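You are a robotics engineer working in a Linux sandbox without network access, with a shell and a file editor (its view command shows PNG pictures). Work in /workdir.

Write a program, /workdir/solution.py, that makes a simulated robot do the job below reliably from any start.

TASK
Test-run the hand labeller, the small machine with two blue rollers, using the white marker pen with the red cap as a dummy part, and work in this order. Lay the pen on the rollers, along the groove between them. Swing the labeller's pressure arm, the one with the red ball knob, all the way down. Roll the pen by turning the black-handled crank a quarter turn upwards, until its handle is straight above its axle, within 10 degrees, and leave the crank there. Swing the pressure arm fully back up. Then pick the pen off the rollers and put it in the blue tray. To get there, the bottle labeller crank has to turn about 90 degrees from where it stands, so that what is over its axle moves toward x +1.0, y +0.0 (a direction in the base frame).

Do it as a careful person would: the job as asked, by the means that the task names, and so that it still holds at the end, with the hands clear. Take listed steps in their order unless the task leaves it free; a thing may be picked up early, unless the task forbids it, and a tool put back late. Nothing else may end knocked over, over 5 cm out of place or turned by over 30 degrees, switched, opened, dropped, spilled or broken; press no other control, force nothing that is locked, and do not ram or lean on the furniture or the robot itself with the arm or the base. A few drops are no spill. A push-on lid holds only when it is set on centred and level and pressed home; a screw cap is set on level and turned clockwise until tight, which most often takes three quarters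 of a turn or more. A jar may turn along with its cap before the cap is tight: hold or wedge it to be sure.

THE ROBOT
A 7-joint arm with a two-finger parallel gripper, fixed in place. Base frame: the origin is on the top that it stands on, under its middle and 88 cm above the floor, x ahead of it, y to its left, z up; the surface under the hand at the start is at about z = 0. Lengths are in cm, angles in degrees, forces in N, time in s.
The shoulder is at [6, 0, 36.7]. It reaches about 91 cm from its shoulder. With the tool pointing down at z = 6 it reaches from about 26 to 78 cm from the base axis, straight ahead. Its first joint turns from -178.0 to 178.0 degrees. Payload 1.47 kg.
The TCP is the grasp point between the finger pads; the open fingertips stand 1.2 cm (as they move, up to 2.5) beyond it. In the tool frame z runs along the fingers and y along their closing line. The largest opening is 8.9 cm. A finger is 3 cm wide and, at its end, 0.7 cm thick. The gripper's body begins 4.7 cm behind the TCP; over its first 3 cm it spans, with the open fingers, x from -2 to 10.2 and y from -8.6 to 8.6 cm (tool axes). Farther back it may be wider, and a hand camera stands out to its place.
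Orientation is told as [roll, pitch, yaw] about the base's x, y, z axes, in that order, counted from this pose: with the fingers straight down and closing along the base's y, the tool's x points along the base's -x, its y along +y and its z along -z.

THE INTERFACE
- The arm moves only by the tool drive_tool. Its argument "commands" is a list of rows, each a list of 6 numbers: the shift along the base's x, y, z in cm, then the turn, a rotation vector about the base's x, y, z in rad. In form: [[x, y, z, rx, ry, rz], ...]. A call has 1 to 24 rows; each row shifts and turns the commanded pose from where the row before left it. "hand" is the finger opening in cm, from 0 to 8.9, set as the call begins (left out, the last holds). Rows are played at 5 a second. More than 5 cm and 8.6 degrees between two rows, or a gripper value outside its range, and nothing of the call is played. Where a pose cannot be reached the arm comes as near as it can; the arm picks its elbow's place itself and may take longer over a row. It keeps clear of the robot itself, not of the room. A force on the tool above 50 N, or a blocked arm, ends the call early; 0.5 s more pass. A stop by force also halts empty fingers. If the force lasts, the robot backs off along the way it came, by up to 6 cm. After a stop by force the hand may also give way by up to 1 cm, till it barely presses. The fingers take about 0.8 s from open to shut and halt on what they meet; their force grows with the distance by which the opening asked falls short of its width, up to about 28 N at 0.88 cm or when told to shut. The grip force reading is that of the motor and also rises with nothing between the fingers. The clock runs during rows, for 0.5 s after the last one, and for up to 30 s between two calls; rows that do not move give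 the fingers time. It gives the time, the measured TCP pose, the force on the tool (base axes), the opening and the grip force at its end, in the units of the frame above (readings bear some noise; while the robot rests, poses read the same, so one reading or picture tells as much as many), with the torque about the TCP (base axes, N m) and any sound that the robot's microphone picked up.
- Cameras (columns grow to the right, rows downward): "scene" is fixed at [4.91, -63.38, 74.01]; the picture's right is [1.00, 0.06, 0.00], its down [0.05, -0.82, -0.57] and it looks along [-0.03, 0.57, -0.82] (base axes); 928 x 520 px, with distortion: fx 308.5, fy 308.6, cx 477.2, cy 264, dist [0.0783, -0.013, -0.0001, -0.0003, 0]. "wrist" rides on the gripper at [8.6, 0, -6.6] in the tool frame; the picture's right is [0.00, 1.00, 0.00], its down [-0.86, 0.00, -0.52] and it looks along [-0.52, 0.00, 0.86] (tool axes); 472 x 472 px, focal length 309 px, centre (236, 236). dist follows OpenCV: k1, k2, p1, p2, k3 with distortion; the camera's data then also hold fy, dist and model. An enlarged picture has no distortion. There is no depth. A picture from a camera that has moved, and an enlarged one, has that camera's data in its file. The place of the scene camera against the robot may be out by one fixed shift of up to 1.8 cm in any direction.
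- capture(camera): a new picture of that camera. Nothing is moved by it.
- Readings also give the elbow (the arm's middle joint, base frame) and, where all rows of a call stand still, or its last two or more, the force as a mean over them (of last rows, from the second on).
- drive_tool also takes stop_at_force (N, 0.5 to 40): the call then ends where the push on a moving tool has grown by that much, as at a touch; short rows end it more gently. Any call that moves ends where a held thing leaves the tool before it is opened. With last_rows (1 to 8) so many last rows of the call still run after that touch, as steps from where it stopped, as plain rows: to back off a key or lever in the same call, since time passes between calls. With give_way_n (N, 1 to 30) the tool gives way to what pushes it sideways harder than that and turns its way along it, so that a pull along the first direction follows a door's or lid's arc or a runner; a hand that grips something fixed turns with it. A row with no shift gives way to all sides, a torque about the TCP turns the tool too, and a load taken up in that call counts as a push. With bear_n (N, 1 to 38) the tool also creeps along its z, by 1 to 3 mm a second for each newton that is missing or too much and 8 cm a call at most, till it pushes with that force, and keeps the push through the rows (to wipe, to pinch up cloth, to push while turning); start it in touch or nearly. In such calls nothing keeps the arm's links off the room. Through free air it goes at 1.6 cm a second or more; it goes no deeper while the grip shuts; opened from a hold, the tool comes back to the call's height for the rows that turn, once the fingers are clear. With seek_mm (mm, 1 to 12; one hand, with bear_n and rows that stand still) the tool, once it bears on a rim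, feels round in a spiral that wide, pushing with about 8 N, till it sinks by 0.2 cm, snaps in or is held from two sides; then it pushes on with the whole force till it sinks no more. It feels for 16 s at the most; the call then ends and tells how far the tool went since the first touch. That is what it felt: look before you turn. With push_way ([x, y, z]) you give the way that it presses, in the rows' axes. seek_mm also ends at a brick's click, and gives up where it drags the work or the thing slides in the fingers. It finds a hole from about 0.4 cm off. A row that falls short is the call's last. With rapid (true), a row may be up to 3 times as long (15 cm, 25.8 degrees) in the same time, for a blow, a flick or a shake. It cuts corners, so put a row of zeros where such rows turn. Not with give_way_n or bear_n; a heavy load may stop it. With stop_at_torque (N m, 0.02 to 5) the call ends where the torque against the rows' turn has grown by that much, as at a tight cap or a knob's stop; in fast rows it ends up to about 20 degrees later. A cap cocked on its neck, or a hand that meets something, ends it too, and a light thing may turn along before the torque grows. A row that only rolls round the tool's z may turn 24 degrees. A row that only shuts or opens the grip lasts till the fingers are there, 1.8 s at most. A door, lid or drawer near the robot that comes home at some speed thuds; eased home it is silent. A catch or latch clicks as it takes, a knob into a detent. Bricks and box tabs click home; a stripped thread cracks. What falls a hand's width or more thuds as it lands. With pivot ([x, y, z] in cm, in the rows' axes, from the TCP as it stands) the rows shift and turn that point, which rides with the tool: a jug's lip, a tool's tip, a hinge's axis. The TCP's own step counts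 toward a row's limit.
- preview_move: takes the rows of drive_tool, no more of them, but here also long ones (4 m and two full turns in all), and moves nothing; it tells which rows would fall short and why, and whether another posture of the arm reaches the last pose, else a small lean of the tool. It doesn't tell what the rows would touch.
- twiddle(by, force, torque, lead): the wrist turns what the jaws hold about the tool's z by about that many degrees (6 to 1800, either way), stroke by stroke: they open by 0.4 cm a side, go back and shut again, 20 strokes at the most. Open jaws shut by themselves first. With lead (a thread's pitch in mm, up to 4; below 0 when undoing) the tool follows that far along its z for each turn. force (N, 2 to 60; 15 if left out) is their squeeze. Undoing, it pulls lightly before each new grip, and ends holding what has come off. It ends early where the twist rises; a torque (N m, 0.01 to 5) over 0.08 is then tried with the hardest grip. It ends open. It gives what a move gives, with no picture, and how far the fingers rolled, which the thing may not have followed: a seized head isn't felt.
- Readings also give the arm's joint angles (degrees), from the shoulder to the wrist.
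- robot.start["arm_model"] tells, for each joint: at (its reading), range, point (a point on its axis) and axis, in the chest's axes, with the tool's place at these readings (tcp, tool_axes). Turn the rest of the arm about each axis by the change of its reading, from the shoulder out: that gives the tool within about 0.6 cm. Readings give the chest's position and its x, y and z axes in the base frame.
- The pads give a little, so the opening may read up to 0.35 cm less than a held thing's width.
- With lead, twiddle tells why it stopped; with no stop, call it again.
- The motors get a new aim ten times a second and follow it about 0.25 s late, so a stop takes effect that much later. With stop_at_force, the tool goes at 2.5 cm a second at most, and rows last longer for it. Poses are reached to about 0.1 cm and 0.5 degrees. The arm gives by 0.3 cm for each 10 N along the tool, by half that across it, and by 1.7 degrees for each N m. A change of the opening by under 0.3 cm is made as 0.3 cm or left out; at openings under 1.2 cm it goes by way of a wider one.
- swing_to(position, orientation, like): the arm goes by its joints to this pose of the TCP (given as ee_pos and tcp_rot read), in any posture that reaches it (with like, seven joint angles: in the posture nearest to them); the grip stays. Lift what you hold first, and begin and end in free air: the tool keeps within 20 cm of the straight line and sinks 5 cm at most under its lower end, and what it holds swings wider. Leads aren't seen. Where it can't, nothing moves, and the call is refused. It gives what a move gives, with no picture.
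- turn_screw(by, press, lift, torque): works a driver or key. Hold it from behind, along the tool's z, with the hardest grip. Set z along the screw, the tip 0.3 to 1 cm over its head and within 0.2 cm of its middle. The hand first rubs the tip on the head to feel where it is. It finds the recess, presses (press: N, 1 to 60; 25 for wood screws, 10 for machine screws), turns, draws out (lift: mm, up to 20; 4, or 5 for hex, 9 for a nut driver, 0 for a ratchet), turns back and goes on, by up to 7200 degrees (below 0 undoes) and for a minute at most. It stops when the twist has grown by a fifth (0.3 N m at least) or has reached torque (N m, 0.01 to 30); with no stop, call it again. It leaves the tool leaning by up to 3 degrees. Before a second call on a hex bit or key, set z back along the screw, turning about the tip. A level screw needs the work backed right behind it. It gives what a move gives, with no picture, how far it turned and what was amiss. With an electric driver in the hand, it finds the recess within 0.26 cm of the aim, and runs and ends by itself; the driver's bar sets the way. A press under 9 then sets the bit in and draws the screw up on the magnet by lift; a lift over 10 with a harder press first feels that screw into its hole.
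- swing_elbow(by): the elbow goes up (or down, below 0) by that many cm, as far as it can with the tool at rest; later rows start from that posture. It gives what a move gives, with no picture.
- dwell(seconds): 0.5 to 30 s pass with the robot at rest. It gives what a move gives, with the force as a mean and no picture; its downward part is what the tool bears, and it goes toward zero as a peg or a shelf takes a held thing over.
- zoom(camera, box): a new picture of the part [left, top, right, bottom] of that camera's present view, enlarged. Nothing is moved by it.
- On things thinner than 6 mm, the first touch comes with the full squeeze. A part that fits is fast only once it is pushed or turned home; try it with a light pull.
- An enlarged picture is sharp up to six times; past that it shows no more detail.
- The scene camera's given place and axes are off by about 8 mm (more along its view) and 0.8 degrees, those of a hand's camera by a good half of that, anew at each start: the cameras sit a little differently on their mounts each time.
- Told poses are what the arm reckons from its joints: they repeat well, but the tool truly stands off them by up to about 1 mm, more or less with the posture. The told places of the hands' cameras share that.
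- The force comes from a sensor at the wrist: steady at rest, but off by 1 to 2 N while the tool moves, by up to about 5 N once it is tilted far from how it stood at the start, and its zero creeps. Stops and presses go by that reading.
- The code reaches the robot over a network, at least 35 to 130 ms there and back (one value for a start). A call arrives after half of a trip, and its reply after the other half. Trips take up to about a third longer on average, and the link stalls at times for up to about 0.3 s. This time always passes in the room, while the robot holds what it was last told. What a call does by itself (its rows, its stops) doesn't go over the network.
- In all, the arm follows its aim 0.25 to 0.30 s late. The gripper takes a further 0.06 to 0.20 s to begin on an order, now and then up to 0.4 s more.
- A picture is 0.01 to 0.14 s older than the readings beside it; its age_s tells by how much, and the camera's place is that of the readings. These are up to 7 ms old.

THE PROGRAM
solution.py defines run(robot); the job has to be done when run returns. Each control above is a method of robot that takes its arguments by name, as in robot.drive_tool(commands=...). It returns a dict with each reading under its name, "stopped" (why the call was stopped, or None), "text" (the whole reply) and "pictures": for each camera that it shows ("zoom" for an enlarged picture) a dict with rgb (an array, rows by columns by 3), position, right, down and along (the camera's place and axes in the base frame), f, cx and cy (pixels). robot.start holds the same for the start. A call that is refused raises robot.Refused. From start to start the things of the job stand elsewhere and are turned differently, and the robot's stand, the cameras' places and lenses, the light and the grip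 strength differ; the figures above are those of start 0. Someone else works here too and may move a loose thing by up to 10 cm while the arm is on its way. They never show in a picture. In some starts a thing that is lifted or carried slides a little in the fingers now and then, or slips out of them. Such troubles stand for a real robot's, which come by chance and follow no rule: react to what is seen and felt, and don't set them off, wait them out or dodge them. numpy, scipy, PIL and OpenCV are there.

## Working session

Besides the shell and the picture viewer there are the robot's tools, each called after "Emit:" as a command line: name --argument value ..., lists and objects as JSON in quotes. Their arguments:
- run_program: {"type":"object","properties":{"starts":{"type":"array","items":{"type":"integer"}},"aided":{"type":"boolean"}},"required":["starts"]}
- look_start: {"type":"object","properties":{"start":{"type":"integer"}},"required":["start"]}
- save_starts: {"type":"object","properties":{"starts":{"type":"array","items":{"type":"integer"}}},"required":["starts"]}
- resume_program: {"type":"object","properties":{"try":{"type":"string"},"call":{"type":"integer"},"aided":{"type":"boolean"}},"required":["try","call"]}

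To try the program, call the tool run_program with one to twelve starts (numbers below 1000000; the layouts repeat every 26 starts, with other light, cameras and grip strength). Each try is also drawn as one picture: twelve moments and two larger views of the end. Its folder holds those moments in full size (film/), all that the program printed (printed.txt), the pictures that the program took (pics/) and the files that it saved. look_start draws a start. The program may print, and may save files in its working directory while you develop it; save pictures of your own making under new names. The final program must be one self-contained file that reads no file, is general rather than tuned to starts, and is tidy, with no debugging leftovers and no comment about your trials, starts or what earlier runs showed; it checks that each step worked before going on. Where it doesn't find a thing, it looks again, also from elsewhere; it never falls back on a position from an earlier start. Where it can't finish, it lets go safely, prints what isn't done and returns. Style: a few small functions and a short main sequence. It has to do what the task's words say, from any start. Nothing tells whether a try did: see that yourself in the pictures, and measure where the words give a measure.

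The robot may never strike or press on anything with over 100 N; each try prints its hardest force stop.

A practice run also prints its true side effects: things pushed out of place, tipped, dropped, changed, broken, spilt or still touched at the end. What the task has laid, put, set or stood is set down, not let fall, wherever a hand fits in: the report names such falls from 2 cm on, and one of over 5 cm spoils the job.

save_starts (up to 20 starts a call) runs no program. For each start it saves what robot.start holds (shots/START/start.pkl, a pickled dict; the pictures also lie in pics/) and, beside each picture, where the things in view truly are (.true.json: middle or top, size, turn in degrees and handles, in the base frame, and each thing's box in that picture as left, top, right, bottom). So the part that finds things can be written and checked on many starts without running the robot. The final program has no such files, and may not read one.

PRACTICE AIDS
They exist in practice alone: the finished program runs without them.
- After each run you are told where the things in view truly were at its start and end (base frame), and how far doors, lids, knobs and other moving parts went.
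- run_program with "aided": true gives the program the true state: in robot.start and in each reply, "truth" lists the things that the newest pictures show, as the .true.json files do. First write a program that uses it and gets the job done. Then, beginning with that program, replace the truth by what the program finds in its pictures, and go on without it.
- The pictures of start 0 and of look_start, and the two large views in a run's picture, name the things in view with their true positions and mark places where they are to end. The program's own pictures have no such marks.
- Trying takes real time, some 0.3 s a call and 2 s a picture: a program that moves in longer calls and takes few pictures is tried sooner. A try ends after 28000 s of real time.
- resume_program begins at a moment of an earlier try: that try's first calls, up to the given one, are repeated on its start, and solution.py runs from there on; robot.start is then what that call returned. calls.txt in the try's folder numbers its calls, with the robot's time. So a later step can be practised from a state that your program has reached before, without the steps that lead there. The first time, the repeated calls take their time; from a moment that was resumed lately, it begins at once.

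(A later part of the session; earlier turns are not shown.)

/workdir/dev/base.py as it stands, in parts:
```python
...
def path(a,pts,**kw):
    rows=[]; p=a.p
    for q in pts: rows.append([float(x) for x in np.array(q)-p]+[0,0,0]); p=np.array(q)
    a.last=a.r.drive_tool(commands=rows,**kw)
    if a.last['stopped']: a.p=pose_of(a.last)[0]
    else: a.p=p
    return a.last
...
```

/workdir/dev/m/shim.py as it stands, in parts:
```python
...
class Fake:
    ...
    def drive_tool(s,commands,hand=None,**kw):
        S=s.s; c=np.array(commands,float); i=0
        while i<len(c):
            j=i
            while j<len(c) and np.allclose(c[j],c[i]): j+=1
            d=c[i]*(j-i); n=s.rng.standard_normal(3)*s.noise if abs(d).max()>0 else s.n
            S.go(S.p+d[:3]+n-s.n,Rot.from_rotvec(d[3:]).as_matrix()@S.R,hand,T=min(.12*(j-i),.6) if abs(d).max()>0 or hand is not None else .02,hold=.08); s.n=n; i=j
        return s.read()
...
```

View /workdir/start0/pics/000_scene.png

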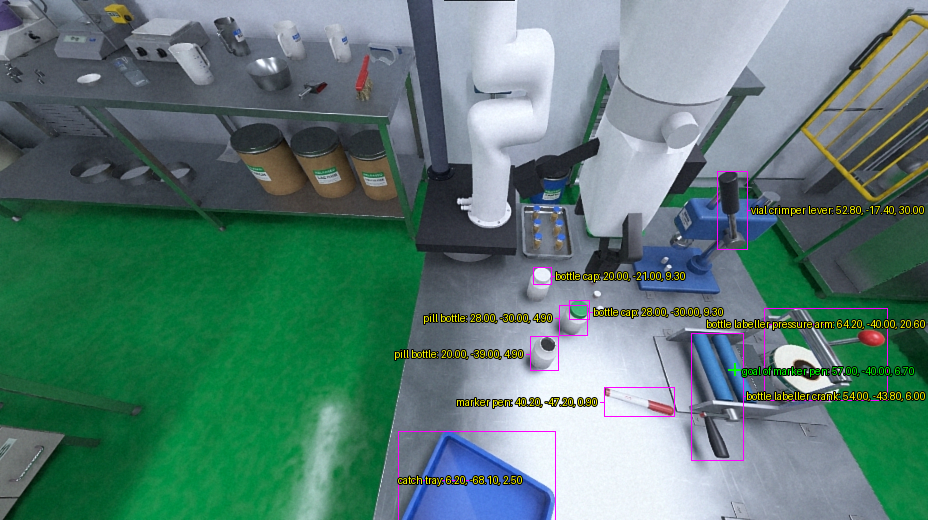

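```bash
cd /workdir; ls runs/008_start0 runs/008_start0/pics | head -60; cat runs/030_start0/calls.txt | head -100; cat runs/030_start0/printed.txt | tail -30
```

```text
runs/008_start0:
calls.txt
film
film.png
pics
printed.txt
solution.py

runs/008_start0/pics:
029_wrist.json
029_wrist.png
032_wrist.json
032_wrist.png
040_wrist.json
040_wrist.png
043_wrist.json
043_wrist.png
046_wrist.json
046_wrist.png
052_wrist.json
052_wrist.png
054_wrist.json
054_wrist.png
057_wrist.json
057_wrist.png
060_wrist.json
060_wrist.png
074_wrist.json
074_wrist.png
079_wrist.json
079_wrist.png
1 2.4 s drive_tool
2 4.0 s drive_tool
3 5.2 s drive_tool
4 5.3 s capture
5 6.8 s drive_tool
6 8.1 s drive_tool
7 8.2 s capture
8 11.7 s drive_tool
9 12.6 s drive_tool
10 14.4 s drive_tool
11 14.5 s capture
12 17.5 s drive_tool
13 17.6 s capture
14 17.7 s zoom
15 18.5 s drive_tool
16 20.0 s drive_tool
17 20.1 s capture
18 20.9 s drive_tool
19 22.0 s dwell
20 23.4 s drive_tool
21 25.0 s drive_tool
22 28.2 s drive_tool
23 28.3 s capture
24 30.2 s drive_tool
25 31.4 s drive_tool
26 31.5 s capture
27 33.2 s drive_tool
28 34.8 s drive_tool
29 36.4 s drive_tool
30 38.0 s drive_tool
31 41.4 s drive_tool
32 41.5 s capture
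33 42.7 s drive_tool
34 43.9 s drive_tool
35 44.0 s capture
36 47.3 s drive_tool
37 47.4 s capture
38 49.6 s drive_tool
39 51.1 s drive_tool
40 52.6 s drive_tool
41 54.2 s drive_tool
42 54.3 s capture
43 56.0 s drive_tool
44 56.1 s capture
45 57.7 s drive_tool
46 57.8 s capture
47 59.1 s drive_tool
48 60.5 s drive_tool
49 60.5 s capture
50 63.8 s drive_tool
51 65.6 s drive_tool
52 67.3 s drive_tool
53 68.9 s drive_tool
54 70.5 s drive_tool
55 72.2 s drive_tool
56 73.8 s drive_tool
57 76.8 s drive_tool
58 78.5 s drive_tool
59 79.9 s drive_tool
60 80.0 s capture
61 83.2 s drive_tool
62 84.8 s drive_tool
63 86.1 s drive_tool
64 87.2 s dwell
65 88.8 s drive_tool
66 90.6 s drive_tool
67 91.7 s drive_tool
68 93.2 s drive_tool
69 94.4 s drive_tool
70 95.4 s drive_tool
71 96.4 s drive_tool
72 97.9 s drive_tool
73 99.1 s drive_tool
74 99.2 s capture
75 101.2 s drive_tool
76 102.6 s drive_tool
77 102.7 s capture
78 104.4 s drive_tool
79 106.2 s drive_tool
80 107.3 s dwell
81 108.7 s drive_tool
82 110.5 s drive_tool
83 111.5 s drive_tool
84 113.0 s drive_tool
85 114.2 s drive_tool
86 115.4 s drive_tool
87 116.5 s drive_tool
88 117.7 s drive_tool
89 119.1 s drive_tool
90 120.4 s drive_tool
91 120.5 s capture
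92 123.0 s drive_tool
93 125.0 s drive_tool
94 125.1 s capture
95 127.0 s drive_tool
96 128.6 s drive_tool
97 129.6 s drive_tool
98 130.7 s dwell
99 131.5 s drive_tool
100 133.4 s drive_tool
FAIL 2.46 0 (0, 0) (0, 0, 0) seat(-0.67,7.06) t6.6 F[-6.0 8.0] g2.55 | (-0.61,7.21) t0.6 F[-4.8 11.9] g2.58 pen z6.9 c85 cr178.1 id-59.8 | (-0.60,7.15) t1.6 F[-3.5 1.9] g2.96 | (-0.59,7.12) t5.4 F[-4.9 4.2] g2.75 pen z6.9 c89 cr178.1 id-63.4 | low(-0.35,7.43) t7.3 F[-7.4 4.4] g2.79 close 2.79
FAIL 2.46 -1.5 (0, 0) (0, 0, 0) seat(-0.66,7.08) t6.7 F[-5.8 8.1] g2.58 | (-0.67,7.22) t1.1 F[-2.6 11.4] g2.65 pen z6.9 c65 cr178.2 id-57.7 | (-0.64,7.16) t1.9 F[-2.6 2.1] g2.92 | (-0.64,7.07) t5.6 F[-4.5 3.6] g2.75 pen z6.9 c73 cr178.1 id-62.8 | slide(-0.64,7.04) t5.4 F[-7.7 5.4] g2.79 | low(-0.26,7.47) t7.6 F[-6.1 4.4] g2.75 close 2.75
FAIL 2.93 0 (0, 0) (0, 0, 0) seat(-0.66,7.00) t6.6 F[-5.9 7.6] g3.09 | (-0.70,7.04) t2.8 F[-2.8 8.3] g3.13 pen z7.0 c62 cr178.2 id-71.2 | (-0.69,6.99) t2.4 F[-9.2 14.2] g3.20 | (-0.67,6.95) t3.7 F[-12.3 11.8] g3.20 pen z6.8 c56 cr178.2 id-62.9 | low(-0.65,7.09) t7.2 F[-6.3 2.3] g3.09 close 3.09
FAIL 2.93 -1.5 (0, 0) (0, 0, 0) seat(-0.68,7.07) t6.5 F[-6.3 7.3] g2.99 | (-0.66,7.11) t2.2 F[-3.9 8.2] g2.99 pen z6.9 c49 cr178.2 id-69.5 | (-0.67,7.04) t2.3 F[-10.6 14.0] g3.16 | (-0.67,6.97) t3.7 F[-14.4 11.8] g3.13 pen z6.8 c49 cr178.2 id-65.7 | slide(-0.66,6.97) t3.3 F[-16.1 14.1] g3.20 | low(-0.60,7.12) t6.8 F[-9.0 3.4] g3.03 close 3.03
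FAIL 2.46 0 (0, 0) (0, 0, 0) seat(-0.72,7.12) t6.6 F[-5.7 7.4] g2.55 | (-0.69,7.23) t0.7 F[-4.4 12.0] g2.58 pen z6.8 c29 cr178.1 id-58.6 | (-0.73,7.21) t1.7 F[-3.7 2.2] g2.96 | (-0.69,7.12) t5.3 F[-4.6 3.5] g2.75 pen z6.8 c36 cr178.1 id-63.8 | low(-0.45,7.49) t7.3 F[-8.9 5.2] g2.79 close 2.79
FAIL 2.46 -1.5 (0, 0) (0, 0, 0) seat(-0.73,7.13) t7.0 F[-7.1 8.0] g2.52 | (-0.73,7.17) t1.0 F[-3.4 9.1] g2.52 pen z6.8 c17 cr178.1 id-63.7 | (-0.65,7.22) t2.0 F[-2.8 1.5] g2.89 | (-0.68,7.17) t5.9 F[-4.4 2.8] g2.89 pen z6.8 c16 cr178.1 id-65.3 | slide(-0.62,7.14) t5.9 F[-3.2 2.7] g2.89 | low(-0.30,7.51) t7.9 F[-4.7 2.8] g2.89 close 2.89
FAIL 2.93 0 (0, 0) (0, 0, 0) seat(-0.73,7.06) t6.4 F[-6.4 8.2] g2.99 | (-0.70,7.11) t2.3 F[-3.7 8.8] g2.99 pen z6.8 c5 cr178.1 id-66.4 | (-0.73,7.04) t2.6 F[-10.6 14.5] g3.13 | (-0.73,7.00) t3.5 F[-12.9 11.2] g3.13 pen z6.8 c9 cr178.1 id-67.5 | low(-0.64,7.22) t7.1 F[-8.4 3.9] g3.03 close 3.03
FAIL 2.93 -1.5 (0, 0) (0, 0, 0) seat(-0.70,7.05) t6.5 F[-5.8 7.1] g3.03 | (-0.73,7.06) t2.5 F[-6.0 9.4] g3.09 pen z6.8 c10 cr178.2 id-69.5 | (-0.71,7.05) t2.4 F[-12.6 14.4] g3.20 | (-0.71,7.01) t3.5 F[-15.2 12.6] g3.20 pen z6.8 c10 cr178.2 id-66.1 | slide(-0.62,6.98) t3.5 F[-16.7 15.7] g3.23 | low(-0.57,7.13) t7.0 F[-9.5 4.1] g3.09 close 3.09
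```

```bash
cd /workdir; cat > solution.py <<'E'
def run(robot):
    r=robot.drive_tool(commands=[[0,0,1.5,0,0,0]]*2)
    print(r['time'])
E
wc -l runs/030_start0/calls.txt runs/023_start0/calls.txt runs/022_start0/calls.txt; grep -n dwell runs/030_start0/calls.txt
```

```text
 191 runs/030_start0/calls.txt
 171 runs/023_start0/calls.txt
 103 runs/022_start0/calls.txt
 465 total
19:19 22.0 s dwell
64:64 87.2 s dwell
80:80 107.3 s dwell
98:98 130.7 s dwell
114:114 149.4 s dwell
130:130 169.5 s dwell
145:145 188.2 s dwell
160:160 207.2 s dwell
175:175 225.2 s dwell
191:191 245.9 s dwell
```

Emit:
resume_program --try "030_start0" --call 130 --aided true

```text
start 0: the program ran to its end; ended at 171 s after 1 calls; force stops 0; side effects: labeller arm is still touched; picture: runs/032_start0/film.png
truly, at the start (base frame, cm): marker pen middle [40.2, -47.2, 0.9], turned -12.0 degrees; bottle labeller rollers top [57.0, -40.0, 6.7], turned -90.0 degrees; bottle labeller pressure arm middle [64.2, -40.0, 20.6], turned to -0.0 degrees (shut 0.0, open 85.0); bottle labeller crank middle [54.0, -43.8, 6.0], turned to 90.0 degrees (shut 0.0, open 360.0); catch tray middle [6.2, -68.1, 2.5], turned 158.0 degrees; bottle cap middle [28.0, -30.0, 9.3], turned -61.0 degrees; bottle cap middle [20.0, -21.0, 9.3], turned 155.0 degrees; pill bottle middle [20.0, -39.0, 4.9], turned -40.0 degrees; vial crimper lever middle [52.8, -17.4, 30.0], turned to -0.0 degrees (shut 0.0, open 70.0); pill bottle middle [28.0, -30.0, 4.9], turned -61.0 degrees
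truly, at the end (base frame, cm): marker pen middle [57.1, -40.4, 6.8], turned 90.0 degrees; bottle labeller rollers top [57.0, -40.0, 6.7], turned -90.0 degrees; bottle labeller pressure arm middle [64.2, -40.0, 20.6], turned to -0.0 degrees (shut 0.0, open 85.0); bottle labeller crank middle [54.9, -43.8, 6.9], turned to 178.2 degrees (shut 0.0, open 360.0); catch tray middle [6.2, -68.1, 2.5], turned 158.0 degrees; bottle labeller idle roller middle [59.1, -40.0, 6.0], turned to -63.3 degrees (shut 0.0, open 360.0); label roll middle [71.5, -40.0, 5.0], turned 144.0 degrees; desiccant canister middle [36.0, -25.4, 1.0], turned 16.0 degrees; syrup filler stroke dial middle [70.5, -66.9, 9.0], turned to 90.0 degrees (shut 0.0, open 180.0); vial crimper ram middle [54.5, -11.0, 16.6], slid to -0.0 (shut 0.0, open 4.5); desiccant canister middle [36.1, -20.9, 1.0], turned -162.0 degrees; bottle cap middle [28.0, -30.0, 9.3], turned -61.0 degrees; pill bottle middle [28.0, -30.0, 4.9], turned -61.0 degrees; desiccant canister middle [35.8, -16.5, 1.0], turned -107.0 degrees; pill bottle middle [20.0, -39.0, 4.9], turned -40.0 degrees; bottle cap middle [20.0, -21.0, 9.3], turned 155.0 degrees
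truly, parts that move: bottle labeller pressure arm turns from 0 (shut) to 85 (open) degrees: -0 at the start, -0 to -0 on the way, -0 at the end; bottle labeller crank turns from 0 (shut) to 360 (open) degrees: 90 at the start, 90 to 178.2 on the way, 178.2 at the end; vial crimper lever turns from 0 (shut) to 70 (open) degrees: -0 at the start, -0 to -0 on the way, -0 at the end; bottle labeller idle roller turns from 0 (shut) to 360 (open) degrees: -72.8 at the start, -73.4 to -52 on the way, -63.3 at the end; syrup filler stroke dial turns from 0 (shut) to 180 (open) degrees: 90 at the start, 90 to 90 on the way, 90 at the end; vial crimper ram slides from 0 (shut) to 45 (open) mm: -0 at the start, -0 to -0 on the way, -0 at the end
170.5
```

Emit:
resume_program --try "030_start0" --call 160

```text
start 0: the program ran to its end; ended at 208 s after 1 calls; force stops 0; side effects: labeller idler was changed; labeller arm is still touched; picture: runs/033_start0/film.png
truly, at the start (base frame, cm): marker pen middle [40.2, -47.2, 0.9], turned -12.0 degrees; bottle labeller rollers top [57.0, -40.0, 6.7], turned -90.0 degrees; bottle labeller pressure arm middle [64.2, -40.0, 20.6], turned to -0.0 degrees (shut 0.0, open 85.0); bottle labeller crank middle [54.0, -43.8, 6.0], turned to 90.0 degrees (shut 0.0, open 360.0); catch tray middle [6.2, -68.1, 2.5], turned 158.0 degrees; bottle cap middle [28.0, -30.0, 9.3], turned -61.0 degrees; bottle cap middle [20.0, -21.0, 9.3], turned 155.0 degrees; pill bottle middle [20.0, -39.0, 4.9], turned -40.0 degrees; vial crimper lever middle [52.8, -17.4, 30.0], turned to -0.0 degrees (shut 0.0, open 70.0); pill bottle middle [28.0, -30.0, 4.9], turned -61.0 degrees
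truly, at the end (base frame, cm): marker pen middle [57.1, -40.4, 6.8], turned 90.0 degrees; bottle labeller rollers top [57.0, -40.0, 6.7], turned -90.0 degrees; bottle labeller pressure arm middle [64.2, -40.0, 20.6], turned to -0.0 degrees (shut 0.0, open 85.0); bottle labeller crank middle [54.9, -43.8, 6.9], turned to 178.1 degrees (shut 0.0, open 360.0); catch tray middle [6.2, -68.1, 2.5], turned 158.0 degrees; bottle labeller idle roller middle [59.1, -40.0, 6.0], turned to -62.3 degrees (shut 0.0, open 360.0); label roll middle [71.5, -40.0, 5.0], turned 144.0 degrees; desiccant canister middle [36.0, -25.4, 1.0], turned 16.0 degrees; syrup filler stroke dial middle [70.5, -66.9, 9.0], turned to 90.0 degrees (shut 0.0, open 180.0); vial crimper ram middle [54.5, -11.0, 16.6], slid to -0.0 (shut 0.0, open 4.5); bottle cap middle [28.0, -30.0, 9.3], turned -61.0 degrees; desiccant canister middle [36.1, -20.9, 1.0], turned -162.0 degrees; pill bottle middle [28.0, -30.0, 4.9], turned -61.0 degrees; desiccant canister middle [35.8, -16.5, 1.0], turned -107.0 degrees; pill bottle middle [20.0, -39.0, 4.9], turned -40.0 degrees; bottle cap middle [20.0, -21.0, 9.3], turned 155.0 degrees
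truly, parts that move: bottle labeller pressure arm turns from 0 (shut) to 85 (open) degrees: -0 at the start, -0 to -0 on the way, -0 at the end; bottle labeller crank turns from 0 (shut) to 360 (open) degrees: 90 at the start, 90 to 178.2 on the way, 178.1 at the end; vial crimper lever turns from 0 (shut) to 70 (open) degrees: -0 at the start, -0 to -0 on the way, -0 at the end; bottle labeller idle roller turns from 0 (shut) to 360 (open) degrees: -63.3 at the start, -74 to -58.1 on the way, -62.3 at the end; syrup filler stroke dial turns from 0 (shut) to 180 (open) degrees: 90 at the start, 90 to 90 on the way, 90 at the end; vial crimper ram slides from 0 (shut) to 45 (open) mm: -0 at the start, -0 to -0 on the way, -0 at the end
208.2
```

Emit:
resume_program --try "030_start0" --call 191

```text
start 0: the program ran to its end; ended at 247 s after 1 calls; force stops 0; side effects: labeller idler was changed; labeller arm is still touched; picture: runs/034_start0/film.png
truly, at the start (base frame, cm): marker pen middle [40.2, -47.2, 0.9], turned -12.0 degrees; bottle labeller rollers top [57.0, -40.0, 6.7], turned -90.0 degrees; bottle labeller pressure arm middle [64.2, -40.0, 20.6], turned to -0.0 degrees (shut 0.0, open 85.0); bottle labeller crank middle [54.0, -43.8, 6.0], turned to 90.0 degrees (shut 0.0, open 360.0); catch tray middle [6.2, -68.1, 2.5], turned 158.0 degrees; bottle cap middle [28.0, -30.0, 9.3], turned -61.0 degrees; bottle cap middle [20.0, -21.0, 9.3], turned 155.0 degrees; pill bottle middle [20.0, -39.0, 4.9], turned -40.0 degrees; vial crimper lever middle [52.8, -17.4, 30.0], turned to -0.0 degrees (shut 0.0, open 70.0); pill bottle middle [28.0, -30.0, 4.9], turned -61.0 degrees
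truly, at the end (base frame, cm): marker pen middle [57.1, -40.4, 6.8], turned 90.0 degrees; bottle labeller rollers top [57.0, -40.0, 6.7], turned -90.0 degrees; bottle labeller pressure arm middle [64.2, -40.0, 20.6], turned to -0.0 degrees (shut 0.0, open 85.0); bottle labeller crank middle [54.9, -43.8, 6.9], turned to 178.2 degrees (shut 0.0, open 360.0); catch tray middle [6.2, -68.1, 2.5], turned 158.0 degrees; bottle labeller idle roller middle [59.1, -40.0, 6.0], turned to -69.7 degrees (shut 0.0, open 360.0); label roll middle [71.5, -40.0, 5.0], turned 144.0 degrees; desiccant canister middle [36.0, -25.4, 1.0], turned 16.0 degrees; syrup filler stroke dial middle [70.5, -66.9, 9.0], turned to 90.0 degrees (shut 0.0, open 180.0); vial crimper ram middle [54.5, -11.0, 16.6], slid to -0.0 (shut 0.0, open 4.5); desiccant canister middle [36.1, -20.9, 1.0], turned -162.0 degrees; bottle cap middle [28.0, -30.0, 9.3], turned -61.0 degrees; pill bottle middle [28.0, -30.0, 4.9], turned -61.0 degrees; desiccant canister middle [35.8, -16.5, 1.0], turned -107.0 degrees; pill bottle middle [20.0, -39.0, 4.9], turned -40.0 degrees; bottle cap middle [20.0, -21.0, 9.3], turned 155.0 degrees
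truly, parts that move: bottle labeller pressure arm turns from 0 (shut) to 85 (open) degrees: -0 at the start, -0 to -0 on the way, -0 at the end; bottle labeller crank turns from 0 (shut) to 360 (open) degrees: 90 at the start, 90 to 178.2 on the way, 178.2 at the end; vial crimper lever turns from 0 (shut) to 70 (open) degrees: -0 at the start, -0 to -0 on the way, -0 at the end; bottle labeller idle roller turns from 0 (shut) to 360 (open) degrees: -62.3 at the start, -71.5 to -61.8 on the way, -69.7 at the end; syrup filler stroke dial turns from 0 (shut) to 180 (open) degrees: 90 at the start, 90 to 90 on the way, 90 at the end; vial crimper ram slides from 0 (shut) to 45 (open) mm: -0 at the start, -0 to -0 on the way, -0 at the end
246.9
```

Emit:
resume_program --try "030_start0" --call 145

```text
start 0: the program ran to its end; ended at 189 s after 1 calls; force stops 0; side effects: labeller arm is still touched; picture: runs/035_start0/film.png
truly, at the start (base frame, cm): marker pen middle [40.2, -47.2, 0.9], turned -12.0 degrees; bottle labeller rollers top [57.0, -40.0, 6.7], turned -90.0 degrees; bottle labeller pressure arm middle [64.2, -40.0, 20.6], turned to -0.0 degrees (shut 0.0, open 85.0); bottle labeller crank middle [54.0, -43.8, 6.0], turned to 90.0 degrees (shut 0.0, open 360.0); catch tray middle [6.2, -68.1, 2.5], turned 158.0 degrees; bottle cap middle [28.0, -30.0, 9.3], turned -61.0 degrees; bottle cap middle [20.0, -21.0, 9.3], turned 155.0 degrees; pill bottle middle [20.0, -39.0, 4.9], turned -40.0 degrees; vial crimper lever middle [52.8, -17.4, 30.0], turned to -0.0 degrees (shut 0.0, open 70.0); pill bottle middle [28.0, -30.0, 4.9], turned -61.0 degrees
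truly, at the end (base frame, cm): marker pen middle [57.1, -40.4, 6.9], turned 90.0 degrees; bottle labeller rollers top [57.0, -40.0, 6.7], turned -90.0 degrees; bottle labeller pressure arm middle [64.2, -40.0, 20.6], turned to -0.0 degrees (shut 0.0, open 85.0); bottle labeller crank middle [54.9, -43.8, 6.9], turned to 178.1 degrees (shut 0.0, open 360.0); catch tray middle [6.2, -68.1, 2.5], turned 158.0 degrees; bottle labeller idle roller middle [59.1, -40.0, 6.0], turned to -73.7 degrees (shut 0.0, open 360.0); label roll middle [71.5, -40.0, 5.0], turned 144.0 degrees; desiccant canister middle [36.0, -25.4, 1.0], turned 16.0 degrees; vial crimper ram middle [54.5, -11.0, 16.6], slid to -0.0 (shut 0.0, open 4.5); desiccant canister middle [36.1, -20.9, 1.0], turned -162.0 degrees; syrup filler stroke dial middle [70.5, -66.9, 9.0], turned to 90.0 degrees (shut 0.0, open 180.0); bottle cap middle [28.0, -30.0, 9.3], turned -61.0 degrees; pill bottle middle [28.0, -30.0, 4.9], turned -61.0 degrees; desiccant canister middle [35.8, -16.5, 1.0], turned -107.0 degrees; pill bottle middle [20.0, -39.0, 4.9], turned -40.0 degrees; bottle cap middle [20.0, -21.0, 9.3], turned 155.0 degrees
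truly, parts that move: bottle labeller pressure arm turns from 0 (shut) to 85 (open) degrees: -0 at the start, -0 to -0 on the way, -0 at the end; bottle labeller crank turns from 0 (shut) to 360 (open) degrees: 90 at the start, 90 to 178.2 on the way, 178.1 at the end; vial crimper lever turns from 0 (shut) to 70 (open) degrees: -0 at the start, -0 to -0 on the way, -0 at the end; bottle labeller idle roller turns from 0 (shut) to 360 (open) degrees: -63.3 at the start, -74 to -58.6 on the way, -73.7 at the end; syrup filler stroke dial turns from 0 (shut) to 180 (open) degrees: 90 at the start, 90 to 90 on the way, 90 at the end; vial crimper ram slides from 0 (shut) to 45 (open) mm: -0 at the start, -0 to -0 on the way, -0 at the end
189.2
```

```bash
cd /workdir; cat > solution.py <<'E'
def run(robot):
    r=robot.drive_tool(commands=[[-1,0,1.5,0,0,0]]*2)
    for i in range(10): r=robot.dwell(seconds=30)
    print(r['time'])
E
```

```text
(no output)
```

Emit:
resume_program --try "030_start0" --call 130

```text
start 0: the program ran to its end; ended at 477 s after 11 calls; force stops 0; side effects: none; picture: runs/036_start0/film.png
truly, at the start (base frame, cm): marker pen middle [40.2, -47.2, 0.9], turned -12.0 degrees; bottle labeller rollers top [57.0, -40.0, 6.7], turned -90.0 degrees; bottle labeller pressure arm middle [64.2, -40.0, 20.6], turned to -0.0 degrees (shut 0.0, open 85.0); bottle labeller crank middle [54.0, -43.8, 6.0], turned to 90.0 degrees (shut 0.0, open 360.0); catch tray middle [6.2, -68.1, 2.5], turned 158.0 degrees; bottle cap middle [28.0, -30.0, 9.3], turned -61.0 degrees; bottle cap middle [20.0, -21.0, 9.3], turned 155.0 degrees; pill bottle middle [20.0, -39.0, 4.9], turned -40.0 degrees; vial crimper lever middle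 [52.8, -17.4, 30.0], turned to -0.0 degrees (shut 0.0, open 70.0); pill bottle middle [28.0, -30.0, 4.9], turned -61.0 degrees
truly, at the end (base frame, cm): marker pen middle [57.1, -40.4, 6.8], turned 90.0 degrees; bottle labeller rollers top [57.0, -40.0, 6.7], turned -90.0 degrees; bottle labeller pressure arm middle [64.2, -40.0, 20.6], turned to -0.0 degrees (shut 0.0, open 85.0); bottle labeller crank middle [54.9, -43.8, 6.9], turned to 178.2 degrees (shut 0.0, open 360.0); catch tray middle [6.2, -68.1, 2.5], turned 158.0 degrees; bottle labeller idle roller middle [59.1, -40.0, 6.0], turned to -63.3 degrees (shut 0.0, open 360.0); label roll middle [71.5, -40.0, 5.0], turned 144.0 degrees; desiccant canister middle [36.0, -25.4, 1.0], turned 16.0 degrees; syrup filler stroke dial middle [70.5, -66.9, 9.0], turned to 90.0 degrees (shut 0.0, open 180.0); vial crimper ram middle [54.5, -11.0, 16.6], slid to -0.0 (shut 0.0, open 4.5); bottle cap middle [28.0, -30.0, 9.3], turned -61.0 degrees; desiccant canister middle [36.1, -20.9, 1.0], turned -162.0 degrees; pill bottle middle [28.0, -30.0, 4.9], turned -61.0 degrees; desiccant canister middle [35.8, -16.5, 1.0], turned -107.0 degrees; pill bottle middle [20.0, -39.0, 4.9], turned -40.0 degrees; bottle cap middle [20.0, -21.0, 9.3], turned 155.0 degrees
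truly, parts that move: bottle labeller pressure arm turns from 0 (shut) to 85 (open) degrees: -0 at the start, -0 to -0 on the way, -0 at the end; bottle labeller crank turns from 0 (shut) to 360 (open) degrees: 90 at the start, 90 to 178.2 on the way, 178.2 at the end; vial crimper lever turns from 0 (shut) to 70 (open) degrees: -0 at the start, -0 to -0 on the way, -0 at the end; bottle labeller idle roller turns from 0 (shut) to 360 (open) degrees: -63.3 at the start, -63.3 to -63.3 on the way, -63.3 at the end; syrup filler stroke dial turns from 0 (shut) to 180 (open) degrees: 90 at the start, 90 to 90 on the way, 90 at the end; vial crimper ram slides from 0 (shut) to 45 (open) mm: -0 at the start, -0 to -0 on the way, -0 at the end
476.5
```

```bash
cd /workdir; python - <<'E'
import cv2,numpy as np
ims=[cv2.imread(f'shots/{s}/pics/000_scene.png') for s in (2,8,19,24,20,12)]
print([i.shape for i in ims])
ims=[cv2.resize(i,(928,520)) for i in ims]
cv2.imwrite('pics/m0.png',np.vstack([np.hstack(ims[i:i+2]) for i in (0,2,4)]))
import pickle
d=pickle.load(open('shots/8/start.pkl','rb'))
for k,v in d['pictures'].items(): print(k,{a:b for a,b in v.items() if a!='rgb'})
print(d['arm_model']); print(cv2.__version__)
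E
cat shots/0/pics/000_scene.true.json | head -c 2500; nproc
```

```text
[(520, 928, 3), (520, 928, 3), (520, 928, 3), (520, 928, 3), (520, 928, 3), (520, 928, 3)]
scene {'position': array([23.58, 48.88, 58.27]), 'right': array([-0.5809, -0.814 ,  0.    ]), 'down': array([-0.5958,  0.4252, -0.6813]), 'along': array([ 0.5546, -0.3958, -0.732 ]), 'f': 337.1, 'cx': 477.2, 'cy': 264.0, 'fy': 337.2, 'dist': array([ 0.0783, -0.013 , -0.0001, -0.0003,  0.    ]), 'model': 'radial', 'age_s': 0.032}
wrist {'position': array([27.35, 19.39, 47.93]), 'right': array([ 0.0025,  1.    , -0.0015]), 'down': array([ 0.8558, -0.0013,  0.5174]), 'along': array([ 0.5174, -0.0026, -0.8558]), 'f': 308.7, 'cx': 236.0, 'cy': 236.0, 'age_s': 0.031}
{'at': [78.32, -30.83, -35.39, 125.38, -17.53, 80.96, -130.12], 'range': [[-175.0, 175.0], [-116.0, 118.0], [-175.0, 175.0], [-3.0, 181.0], [-175.0, 175.0], [-95.0, 178.0], [-175.0, 175.0]], 'point': [[6.0, 0.0, 0.0], [6.0, 0.0, 0.0], [2.96, -14.71, 25.16], [6.68, -11.72, 27.36], [31.06, 13.48, 29.3], [31.06, 13.48, 29.3], [35.98, 19.28, 19.6]], 'axis': [[0.0, 0.0, 1.0], [-0.9793, 0.2024, 0.0], [-0.1038, -0.5019, 0.8587], [-0.6977, 0.652, 0.2968], [0.638, 0.7539, -0.1564], [-0.7634, 0.6459, -0.0008], [0.0011, 0.0001, -1.0]], 'slides': [False, False, False, False, False, False, False], 'tcp': [35.99, 19.28, 4.63], 'tool_axes': [[-1.0, 0.002, -0.0011], [0.002, 1.0, 0.0001], [0.0011, 0.0001, -1.0]]}
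4.12.0
{"time_s": 0.0, "things": [{"name": "marker pen", "centre": [40.2, -47.2, 0.9], "size": [13.5, 2.0, 1.8], "yaw": -12.0, "tilt": 0, "foot_top_z": [0.0, 1.8], "box": [604, 387, 674, 416]}, {"name": "bottle labeller rollers", "top": [57.0, -40.0, 6.7], "size": [11.0, 5.6], "yaw": -90.0}, {"name": "bottle labeller pressure arm", "centre": [64.2, -40.0, 20.6], "handles": [[67.9, -40.0, 24.4]], "moves": "turns", "axis": [0.0, -1.0, 0.0], "pivot": [64.2, -40.0, 13.4], "now": -0.0, "shut_open": [0.0, 85.0], "box": [764, 308, 887, 400]}, {"name": "bottle labeller crank", "centre": [54.0, -43.8, 6.0], "handles": [[50.4, -54.0, 6.0]], "moves": "turns", "axis": [0.0, 1.0, 0.0], "pivot": [54.9, -48.2, 6.0], "now": 90.0, "shut_open": [0.0, 360.0], "box": [691, 333, 743, 460]}, {"name": "catch tray", "centre": [6.2, -68.1, 2.5], "size": [22.0, 17.0, 5.0], "yaw": 158.0, "tilt": 0, "foot_top_z": [0.0, 5.0], "box": [398, 431, 555, 529]}, {"name": "bottle cap", "centre": [28.0, -30.0, 9.3], "size": [4.1, 4.1, 1.6], "yaw": -61.0, "tilt": 0, "foot_top_z": [8.5, 10.1], "box": [569, 300, 589, 319]}, {"name": "bottle cap", "centre": [20.0, -21.0, 9.3], "size": [4.1, 4.1, 1.6], "yaw": 155.0, "tilt": 0, "foot_top_z": [8.5, 10.1], "box": [533, 267, 551, 284]}, {"name": "pill bottle", "centre": [20.0, -39.0, 4.9], "size": [5.2, 5.2, 9.8], "yaw": -40.0, "tilt": 0, "foot_top_z": [0.0, 9.8], "box": [530, 336, 558, 370]}, {"name": "vial crimper lever", "centre": [52.8, -17.4, 30.0], "handles": [[49.8, -17.4, 34.3]], "moves": "turns", "axis": [0.0, -1.0, 0.0], "pivot": [59.0, -17.4, 21.1], "now": -0.0, "shut_open": [0.0, 70.0], "box": [717, 171, 747, 249]}, {"name": "pill bottle", "centre": [28.0, -30.0, 4.9], "size": [5.2, 5.2, 9.8], "yaw": -61.0, "tilt": 0, "foot_top_z": [0.0, 9.8], "box": [559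, 305, 587, 335]}]}2
```

View /workdir/pics/m0.png

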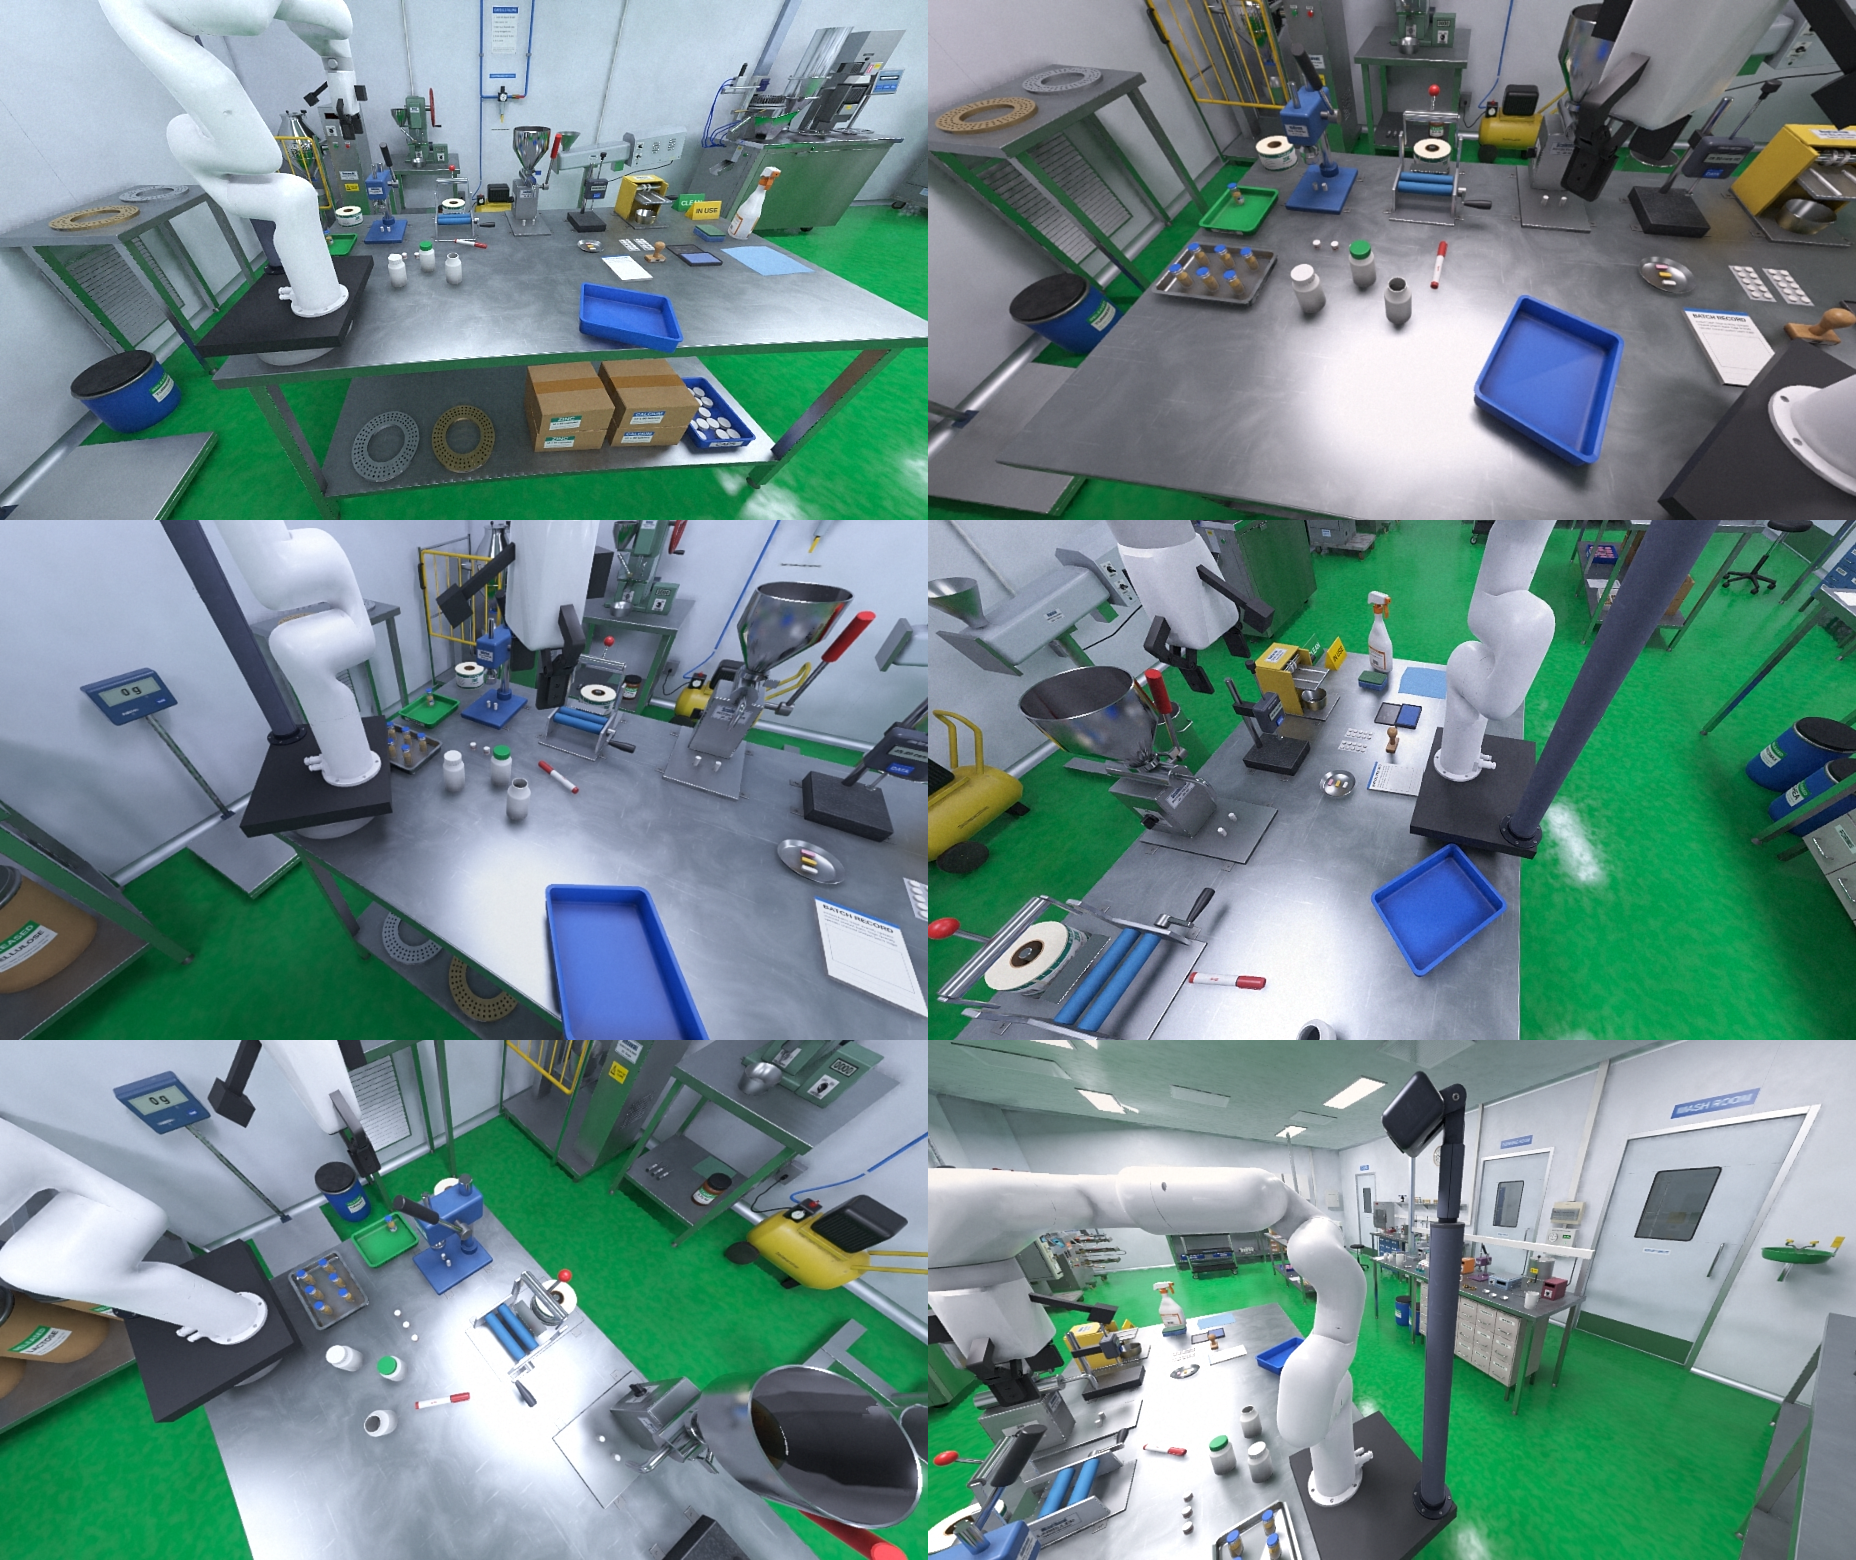

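```bash
cd /workdir; cat > dev/data.py <<'E'
import json,pickle,numpy as np
def load(s):
    d=pickle.load(open(f'/workdir/shots/{s}/start.pkl','rb')); th={}
    for c in('scene','wrist'):
        for t in json.load(open(f'/workdir/shots/{s}/pics/000_{c}.true.json'))['things']: th.setdefault(t['name'],t)
    return d,th
def frame(th):
    r=th['bottle labeller rollers']; a=np.radians(r['yaw']+90)
    return np.array([r['top'][0],r['top'][1],0.]),np.array([[np.cos(a),-np.sin(a),0],[np.sin(a),np.cos(a),0],[0,0,1]])
E
cat > dev/t3.py <<'E'
import sys; sys.path.insert(0,'dev')
from data import *; import cv2
def balance(rgb):
    f=rgb.astype(np.float32); mx=f.max(2); mn=f.min(2)
    m=(mx-mn<.3*mx)&(mx>50)&(mx<245); g=np.median(f[m]/f[m].mean(1,keepdims=True),0)
    return f/g,g
def proj(p,X):
    d=np.atleast_2d(X)-p['position']; z=d@p['along']; x=d@p['right']/z; y=d@p['down']/z
    if 'dist' in p:
        r=x*x+y*y; k=1+p['dist'][0]*r+p['dist'][1]*r*r; x=x*k;y=y*k
    return np.stack([p['cx']+p['f']*x,p['cy']+p['f']*y],1)
for s in range(26):
    d,th=load(s); o,M=frame(th)
    for c in('scene','wrist'):
        p=d['pictures'][c]; f,g=balance(p['rgb']); hsv=cv2.cvtColor(f/255,cv2.COLOR_RGB2HSV); out=[]
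        for n,X,rad in(('rol',o+[0,0,6.5],5),('tray',th.get('catch tray',{}).get('centre'),7),('crimp',o+M@[-1,29,1],5),('knob',o+M@[10.9,0,24.4],3),('pen',th['marker pen']['centre'],8)):
            if X is None: continue
            X=np.array(X,float); z=(X-p['position'])@p['along']
            if z<5: continue
            q=proj(p,X)[0]; yy,xx=np.mgrid[:hsv.shape[0],:hsv.shape[1]]
            m=np.hypot(xx-q[0],yy-q[1])<rad*p['f']/z
            h=hsv[...,0]
            if n in('knob','pen'): h=(h+180)%360-180; m&=(abs(h)<30)&(hsv[...,1]>.4)
            else: m&=(h>180)&(h<260)&(hsv[...,1]>.35)
            if m.sum()>8: out.append('%s H%s S%s V%s'%(n,np.percentile(h[m],[10,50,90]).round().astype(int),(np.percentile(hsv[...,1][m],[50])*100).astype(int),(np.percentile(hsv[...,2][m],[50])*100).astype(int)))
        if out and (c=='wrist' or s%2==0): print(s,c[0],g.round(2),' | '.join(out))
E
python dev/t3.py
```

```text
0 s [0.92 0.99 1.09] rol H[205 207 211] S[56] V[67] | tray H[220 221 222] S[58] V[81] | crimp H[216 218 219] S[54] V[47] | knob H[ 0  2 16] S[67] V[84] | pen H[-3 -1  1] S[54] V[73]
0 w [0.95 0.99 1.06] rol H[207 209 211] S[57] V[60] | tray H[221 221 222] S[67] V[76] | crimp H[217 218 219] S[52] V[46] | knob H[0 1 5] S[67] V[63] | pen H[-2  0  1] S[59] V[69]
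1 w [0.97 0.98 1.04] rol H[209 210 212] S[58] V[51] | tray H[222 222 223] S[64] V[71] | crimp H[216 218 220] S[54] V[39] | knob H[-1  0  3] S[67] V[50] | pen H[-3 -2 -1] S[51] V[64]
2 s [0.91 1.01 1.08] rol H[208 209 210] S[55] V[63] | tray H[218 220 223] S[68] V[74] | crimp H[216 218 220] S[50] V[51] | knob H[-1  0  2] S[57] V[66] | pen H[-4  0  1] S[56] V[61]
2 w [0.93 0.99 1.08] rol H[208 209 211] S[59] V[60] | crimp H[217 220 222] S[42] V[41] | pen H[-5  0  2] S[60] V[56]
3 w [0.94 0.99 1.07] rol H[207 209 211] S[58] V[61] | crimp H[217 218 220] S[54] V[46] | knob H[ 0  1 19] S[71] V[70] | pen H[-1  0  1] S[57] V[69]
4 s [0.86 1.01 1.13] rol H[206 207 211] S[58] V[70] | tray H[219 220 221] S[64] V[84] | crimp H[217 218 219] S[53] V[53] | knob H[-1  0  7] S[72] V[84] | pen H[-3 -1  1] S[54] V[77]
4 w [0.92 0.99 1.08] rol H[206 208 211] S[56] V[62] | tray H[220 222 224] S[55] V[83] | crimp H[217 218 220] S[50] V[56] | knob H[-3  0  2] S[67] V[44] | pen H[-2  0  2] S[59] V[76]
5 w [0.92 0.97 1.11] rol H[207 209 211] S[58] V[53] | tray H[220 221 221] S[60] V[81] | crimp H[217 218 219] S[55] V[45] | knob H[-4 -1  1] S[69] V[55] | pen H[-4 -1  1] S[56] V[64]
6 s [0.96 0.99 1.05] rol H[206 208 212] S[57] V[67] | tray H[219 220 223] S[66] V[82] | crimp H[217 218 219] S[52] V[50] | pen H[-2  0  1] S[55] V[73]
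6 w [0.97 0.99 1.05] rol H[208 210 211] S[57] V[56] | tray H[221 222 223] S[62] V[77] | crimp H[216 218 220] S[52] V[50] | pen H[-2  0  1] S[55] V[68]
7 w [0.9  0.99 1.11] rol H[207 209 211] S[58] V[64] | tray H[220 220 220] S[69] V[84] | crimp H[216 218 220] S[53] V[42] | knob H[-1  0 19] S[72] V[72] | pen H[-3 -1  0] S[58] V[77]
8 s [0.98 0.98 1.04] rol H[207 209 211] S[56] V[53] | tray H[221 222 224] S[58] V[79] | crimp H[216 218 220] S[53] V[42] | knob H[0 1 2] S[70] V[51] | pen H[-1  1  2] S[60] V[66]
8 w [0.97 0.98 1.04] rol H[207 209 211] S[59] V[54] | tray H[222 223 224] S[58] V[78] | crimp H[216 218 219] S[53] V[42] | knob H[ 4  7 17] S[76] V[25] | pen H[-3  1  2] S[60] V[63]
9 w [0.9  0.97 1.12] rol H[207 209 211] S[58] V[54] | tray H[221 222 224] S[61] V[77] | crimp H[215 217 219] S[53] V[45] | knob H[-7 -3 -1] S[51] V[26] | pen H[-3 -1  1] S[54] V[73]
10 s [0.91 0.99 1.09] rol H[205 207 211] S[54] V[70] | tray H[218 219 221] S[53] V[87] | crimp H[217 218 219] S[52] V[56] | knob H[ 0  2 18] S[67] V[79] | pen H[-4 -3 -2] S[45] V[82]
10 w [0.94 0.98 1.07] rol H[207 208 211] S[59] V[66] | crimp H[218 220 222] S[44] V[44] | knob H[ 2  6 20] S[71] V[39]
11 w [0.9  0.98 1.12] rol H[207 209 211] S[59] V[49] | tray H[220 221 224] S[68] V[74] | crimp H[216 218 220] S[53] V[44] | pen H[-4  0  1] S[61] V[62]
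12 s [0.95 1.   1.04] rol H[205 207 211] S[53] V[79] | tray H[220 222 224] S[70] V[73] | pen H[-7 -2 -1] S[53] V[80]
12 w [0.91 1.   1.09] rol H[207 208 211] S[60] V[58] | crimp H[217 220 222] S[44] V[39] | knob H[-4  1 12] S[67] V[46] | pen H[-3  0  1] S[60] V[62]
13 w [0.94 1.   1.05] rol H[207 209 211] S[57] V[54] | tray H[219 221 224] S[57] V[73] | crimp H[217 218 220] S[42] V[42] | pen H[-2  0  1] S[59] V[61]
14 s [0.87 0.99 1.13] rol H[206 207 210] S[56] V[60] | tray H[220 220 222] S[48] V[80] | crimp H[217 218 219] S[54] V[48] | knob H[ 0  0 11] S[71] V[65] | pen H[-4 -2  1] S[51] V[75]
14 w [0.91 0.99 1.1 ] rol H[208 209 211] S[58] V[61] | crimp H[218 220 222] S[48] V[43] | pen H[-3  0  1] S[55] V[67]
15 w [0.94 0.99 1.06] rol H[207 208 211] S[57] V[73] | crimp H[217 220 222] S[45] V[51] | knob H[0 1 8] S[72] V[79] | pen H[0 1 1] S[60] V[81]
16 s [0.91 0.98 1.11] rol H[207 209 211] S[58] V[59] | tray H[221 223 226] S[55] V[77] | knob H[-2  0  1] S[65] V[69] | pen H[-4 -1  1] S[57] V[68]
16 w [0.9  0.98 1.12] rol H[207 209 212] S[60] V[52] | tray H[221 221 222] S[68] V[66] | knob H[-1  0  8] S[68] V[62] | pen H[-2  0  1] S[62] V[59]
17 w [0.9  0.98 1.11] rol H[207 209 211] S[56] V[61] | tray H[221 222 224] S[60] V[80] | crimp H[216 218 219] S[55] V[45] | knob H[-1  0  4] S[67] V[63] | pen H[-5 -3 -1] S[53] V[77]
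18 s [0.94 0.98 1.08] rol H[207 208 212] S[53] V[67] | tray H[219 219 221] S[68] V[83] | crimp H[217 219 220] S[53] V[45] | knob H[ 0  1 13] S[71] V[87] | pen H[-3 -1  0] S[50] V[75]
18 w [0.94 0.98 1.09] rol H[207 209 211] S[59] V[53] | tray H[220 222 223] S[63] V[71] | crimp H[217 219 221] S[50] V[49] | pen H[-4  0  2] S[57] V[58]
19 w [0.9  0.98 1.12] rol H[208 210 211] S[58] V[61] | tray H[221 222 224] S[65] V[86] | pen H[-7 -1  1] S[62] V[70]
20 s [0.91 0.99 1.1 ] rol H[205 207 211] S[49] V[76] | crimp H[217 218 219] S[48] V[61] | knob H[ 0  1 14] S[68] V[89] | pen H[-2 -1  0] S[51] V[85]
20 w [0.92 0.99 1.08] rol H[207 208 211] S[58] V[69] | crimp H[217 220 222] S[43] V[49] | knob H[ 0  1 12] S[74] V[61]
21 w [0.87 0.98 1.15] rol H[207 209 210] S[57] V[54] | tray H[220 220 222] S[67] V[77] | pen H[-3  0  1] S[47] V[71]
22 s [0.94 1.   1.06] rol H[207 209 211] S[57] V[60] | tray H[220 221 223] S[61] V[76] | crimp H[217 218 220] S[52] V[54] | knob H[ 0  3 15] S[66] V[70] | pen H[-5 -3 -1] S[50] V[70]
22 w [0.98 0.98 1.03] rol H[208 209 211] S[57] V[64] | crimp H[218 220 222] S[46] V[47]
23 w [0.94 0.99 1.07] rol H[208 209 211] S[59] V[65] | crimp H[218 220 222] S[44] V[47] | knob H[0 1 9] S[71] V[73] | pen H[-2  1  1] S[62] V[70]
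24 s [0.92 0.98 1.09] rol H[207 208 211] S[58] V[63] | tray H[220 221 223] S[70] V[73] | knob H[-1  0  7] S[71] V[68] | pen H[-7 -3 -1] S[57] V[70]
24 w [0.92 0.98 1.1 ] rol H[207 209 211] S[60] V[64] | pen H[-1  0  1] S[55] V[76]
25 w [0.91 1.   1.1 ] rol H[208 209 211] S[58] V[50] | tray H[221 221 222] S[66] V[71] | crimp H[215 218 220] S[56] V[35] | knob H[ 0  1 17] S[73] V[57] | pen H[-5 -1  1] S[60] V[58]
```

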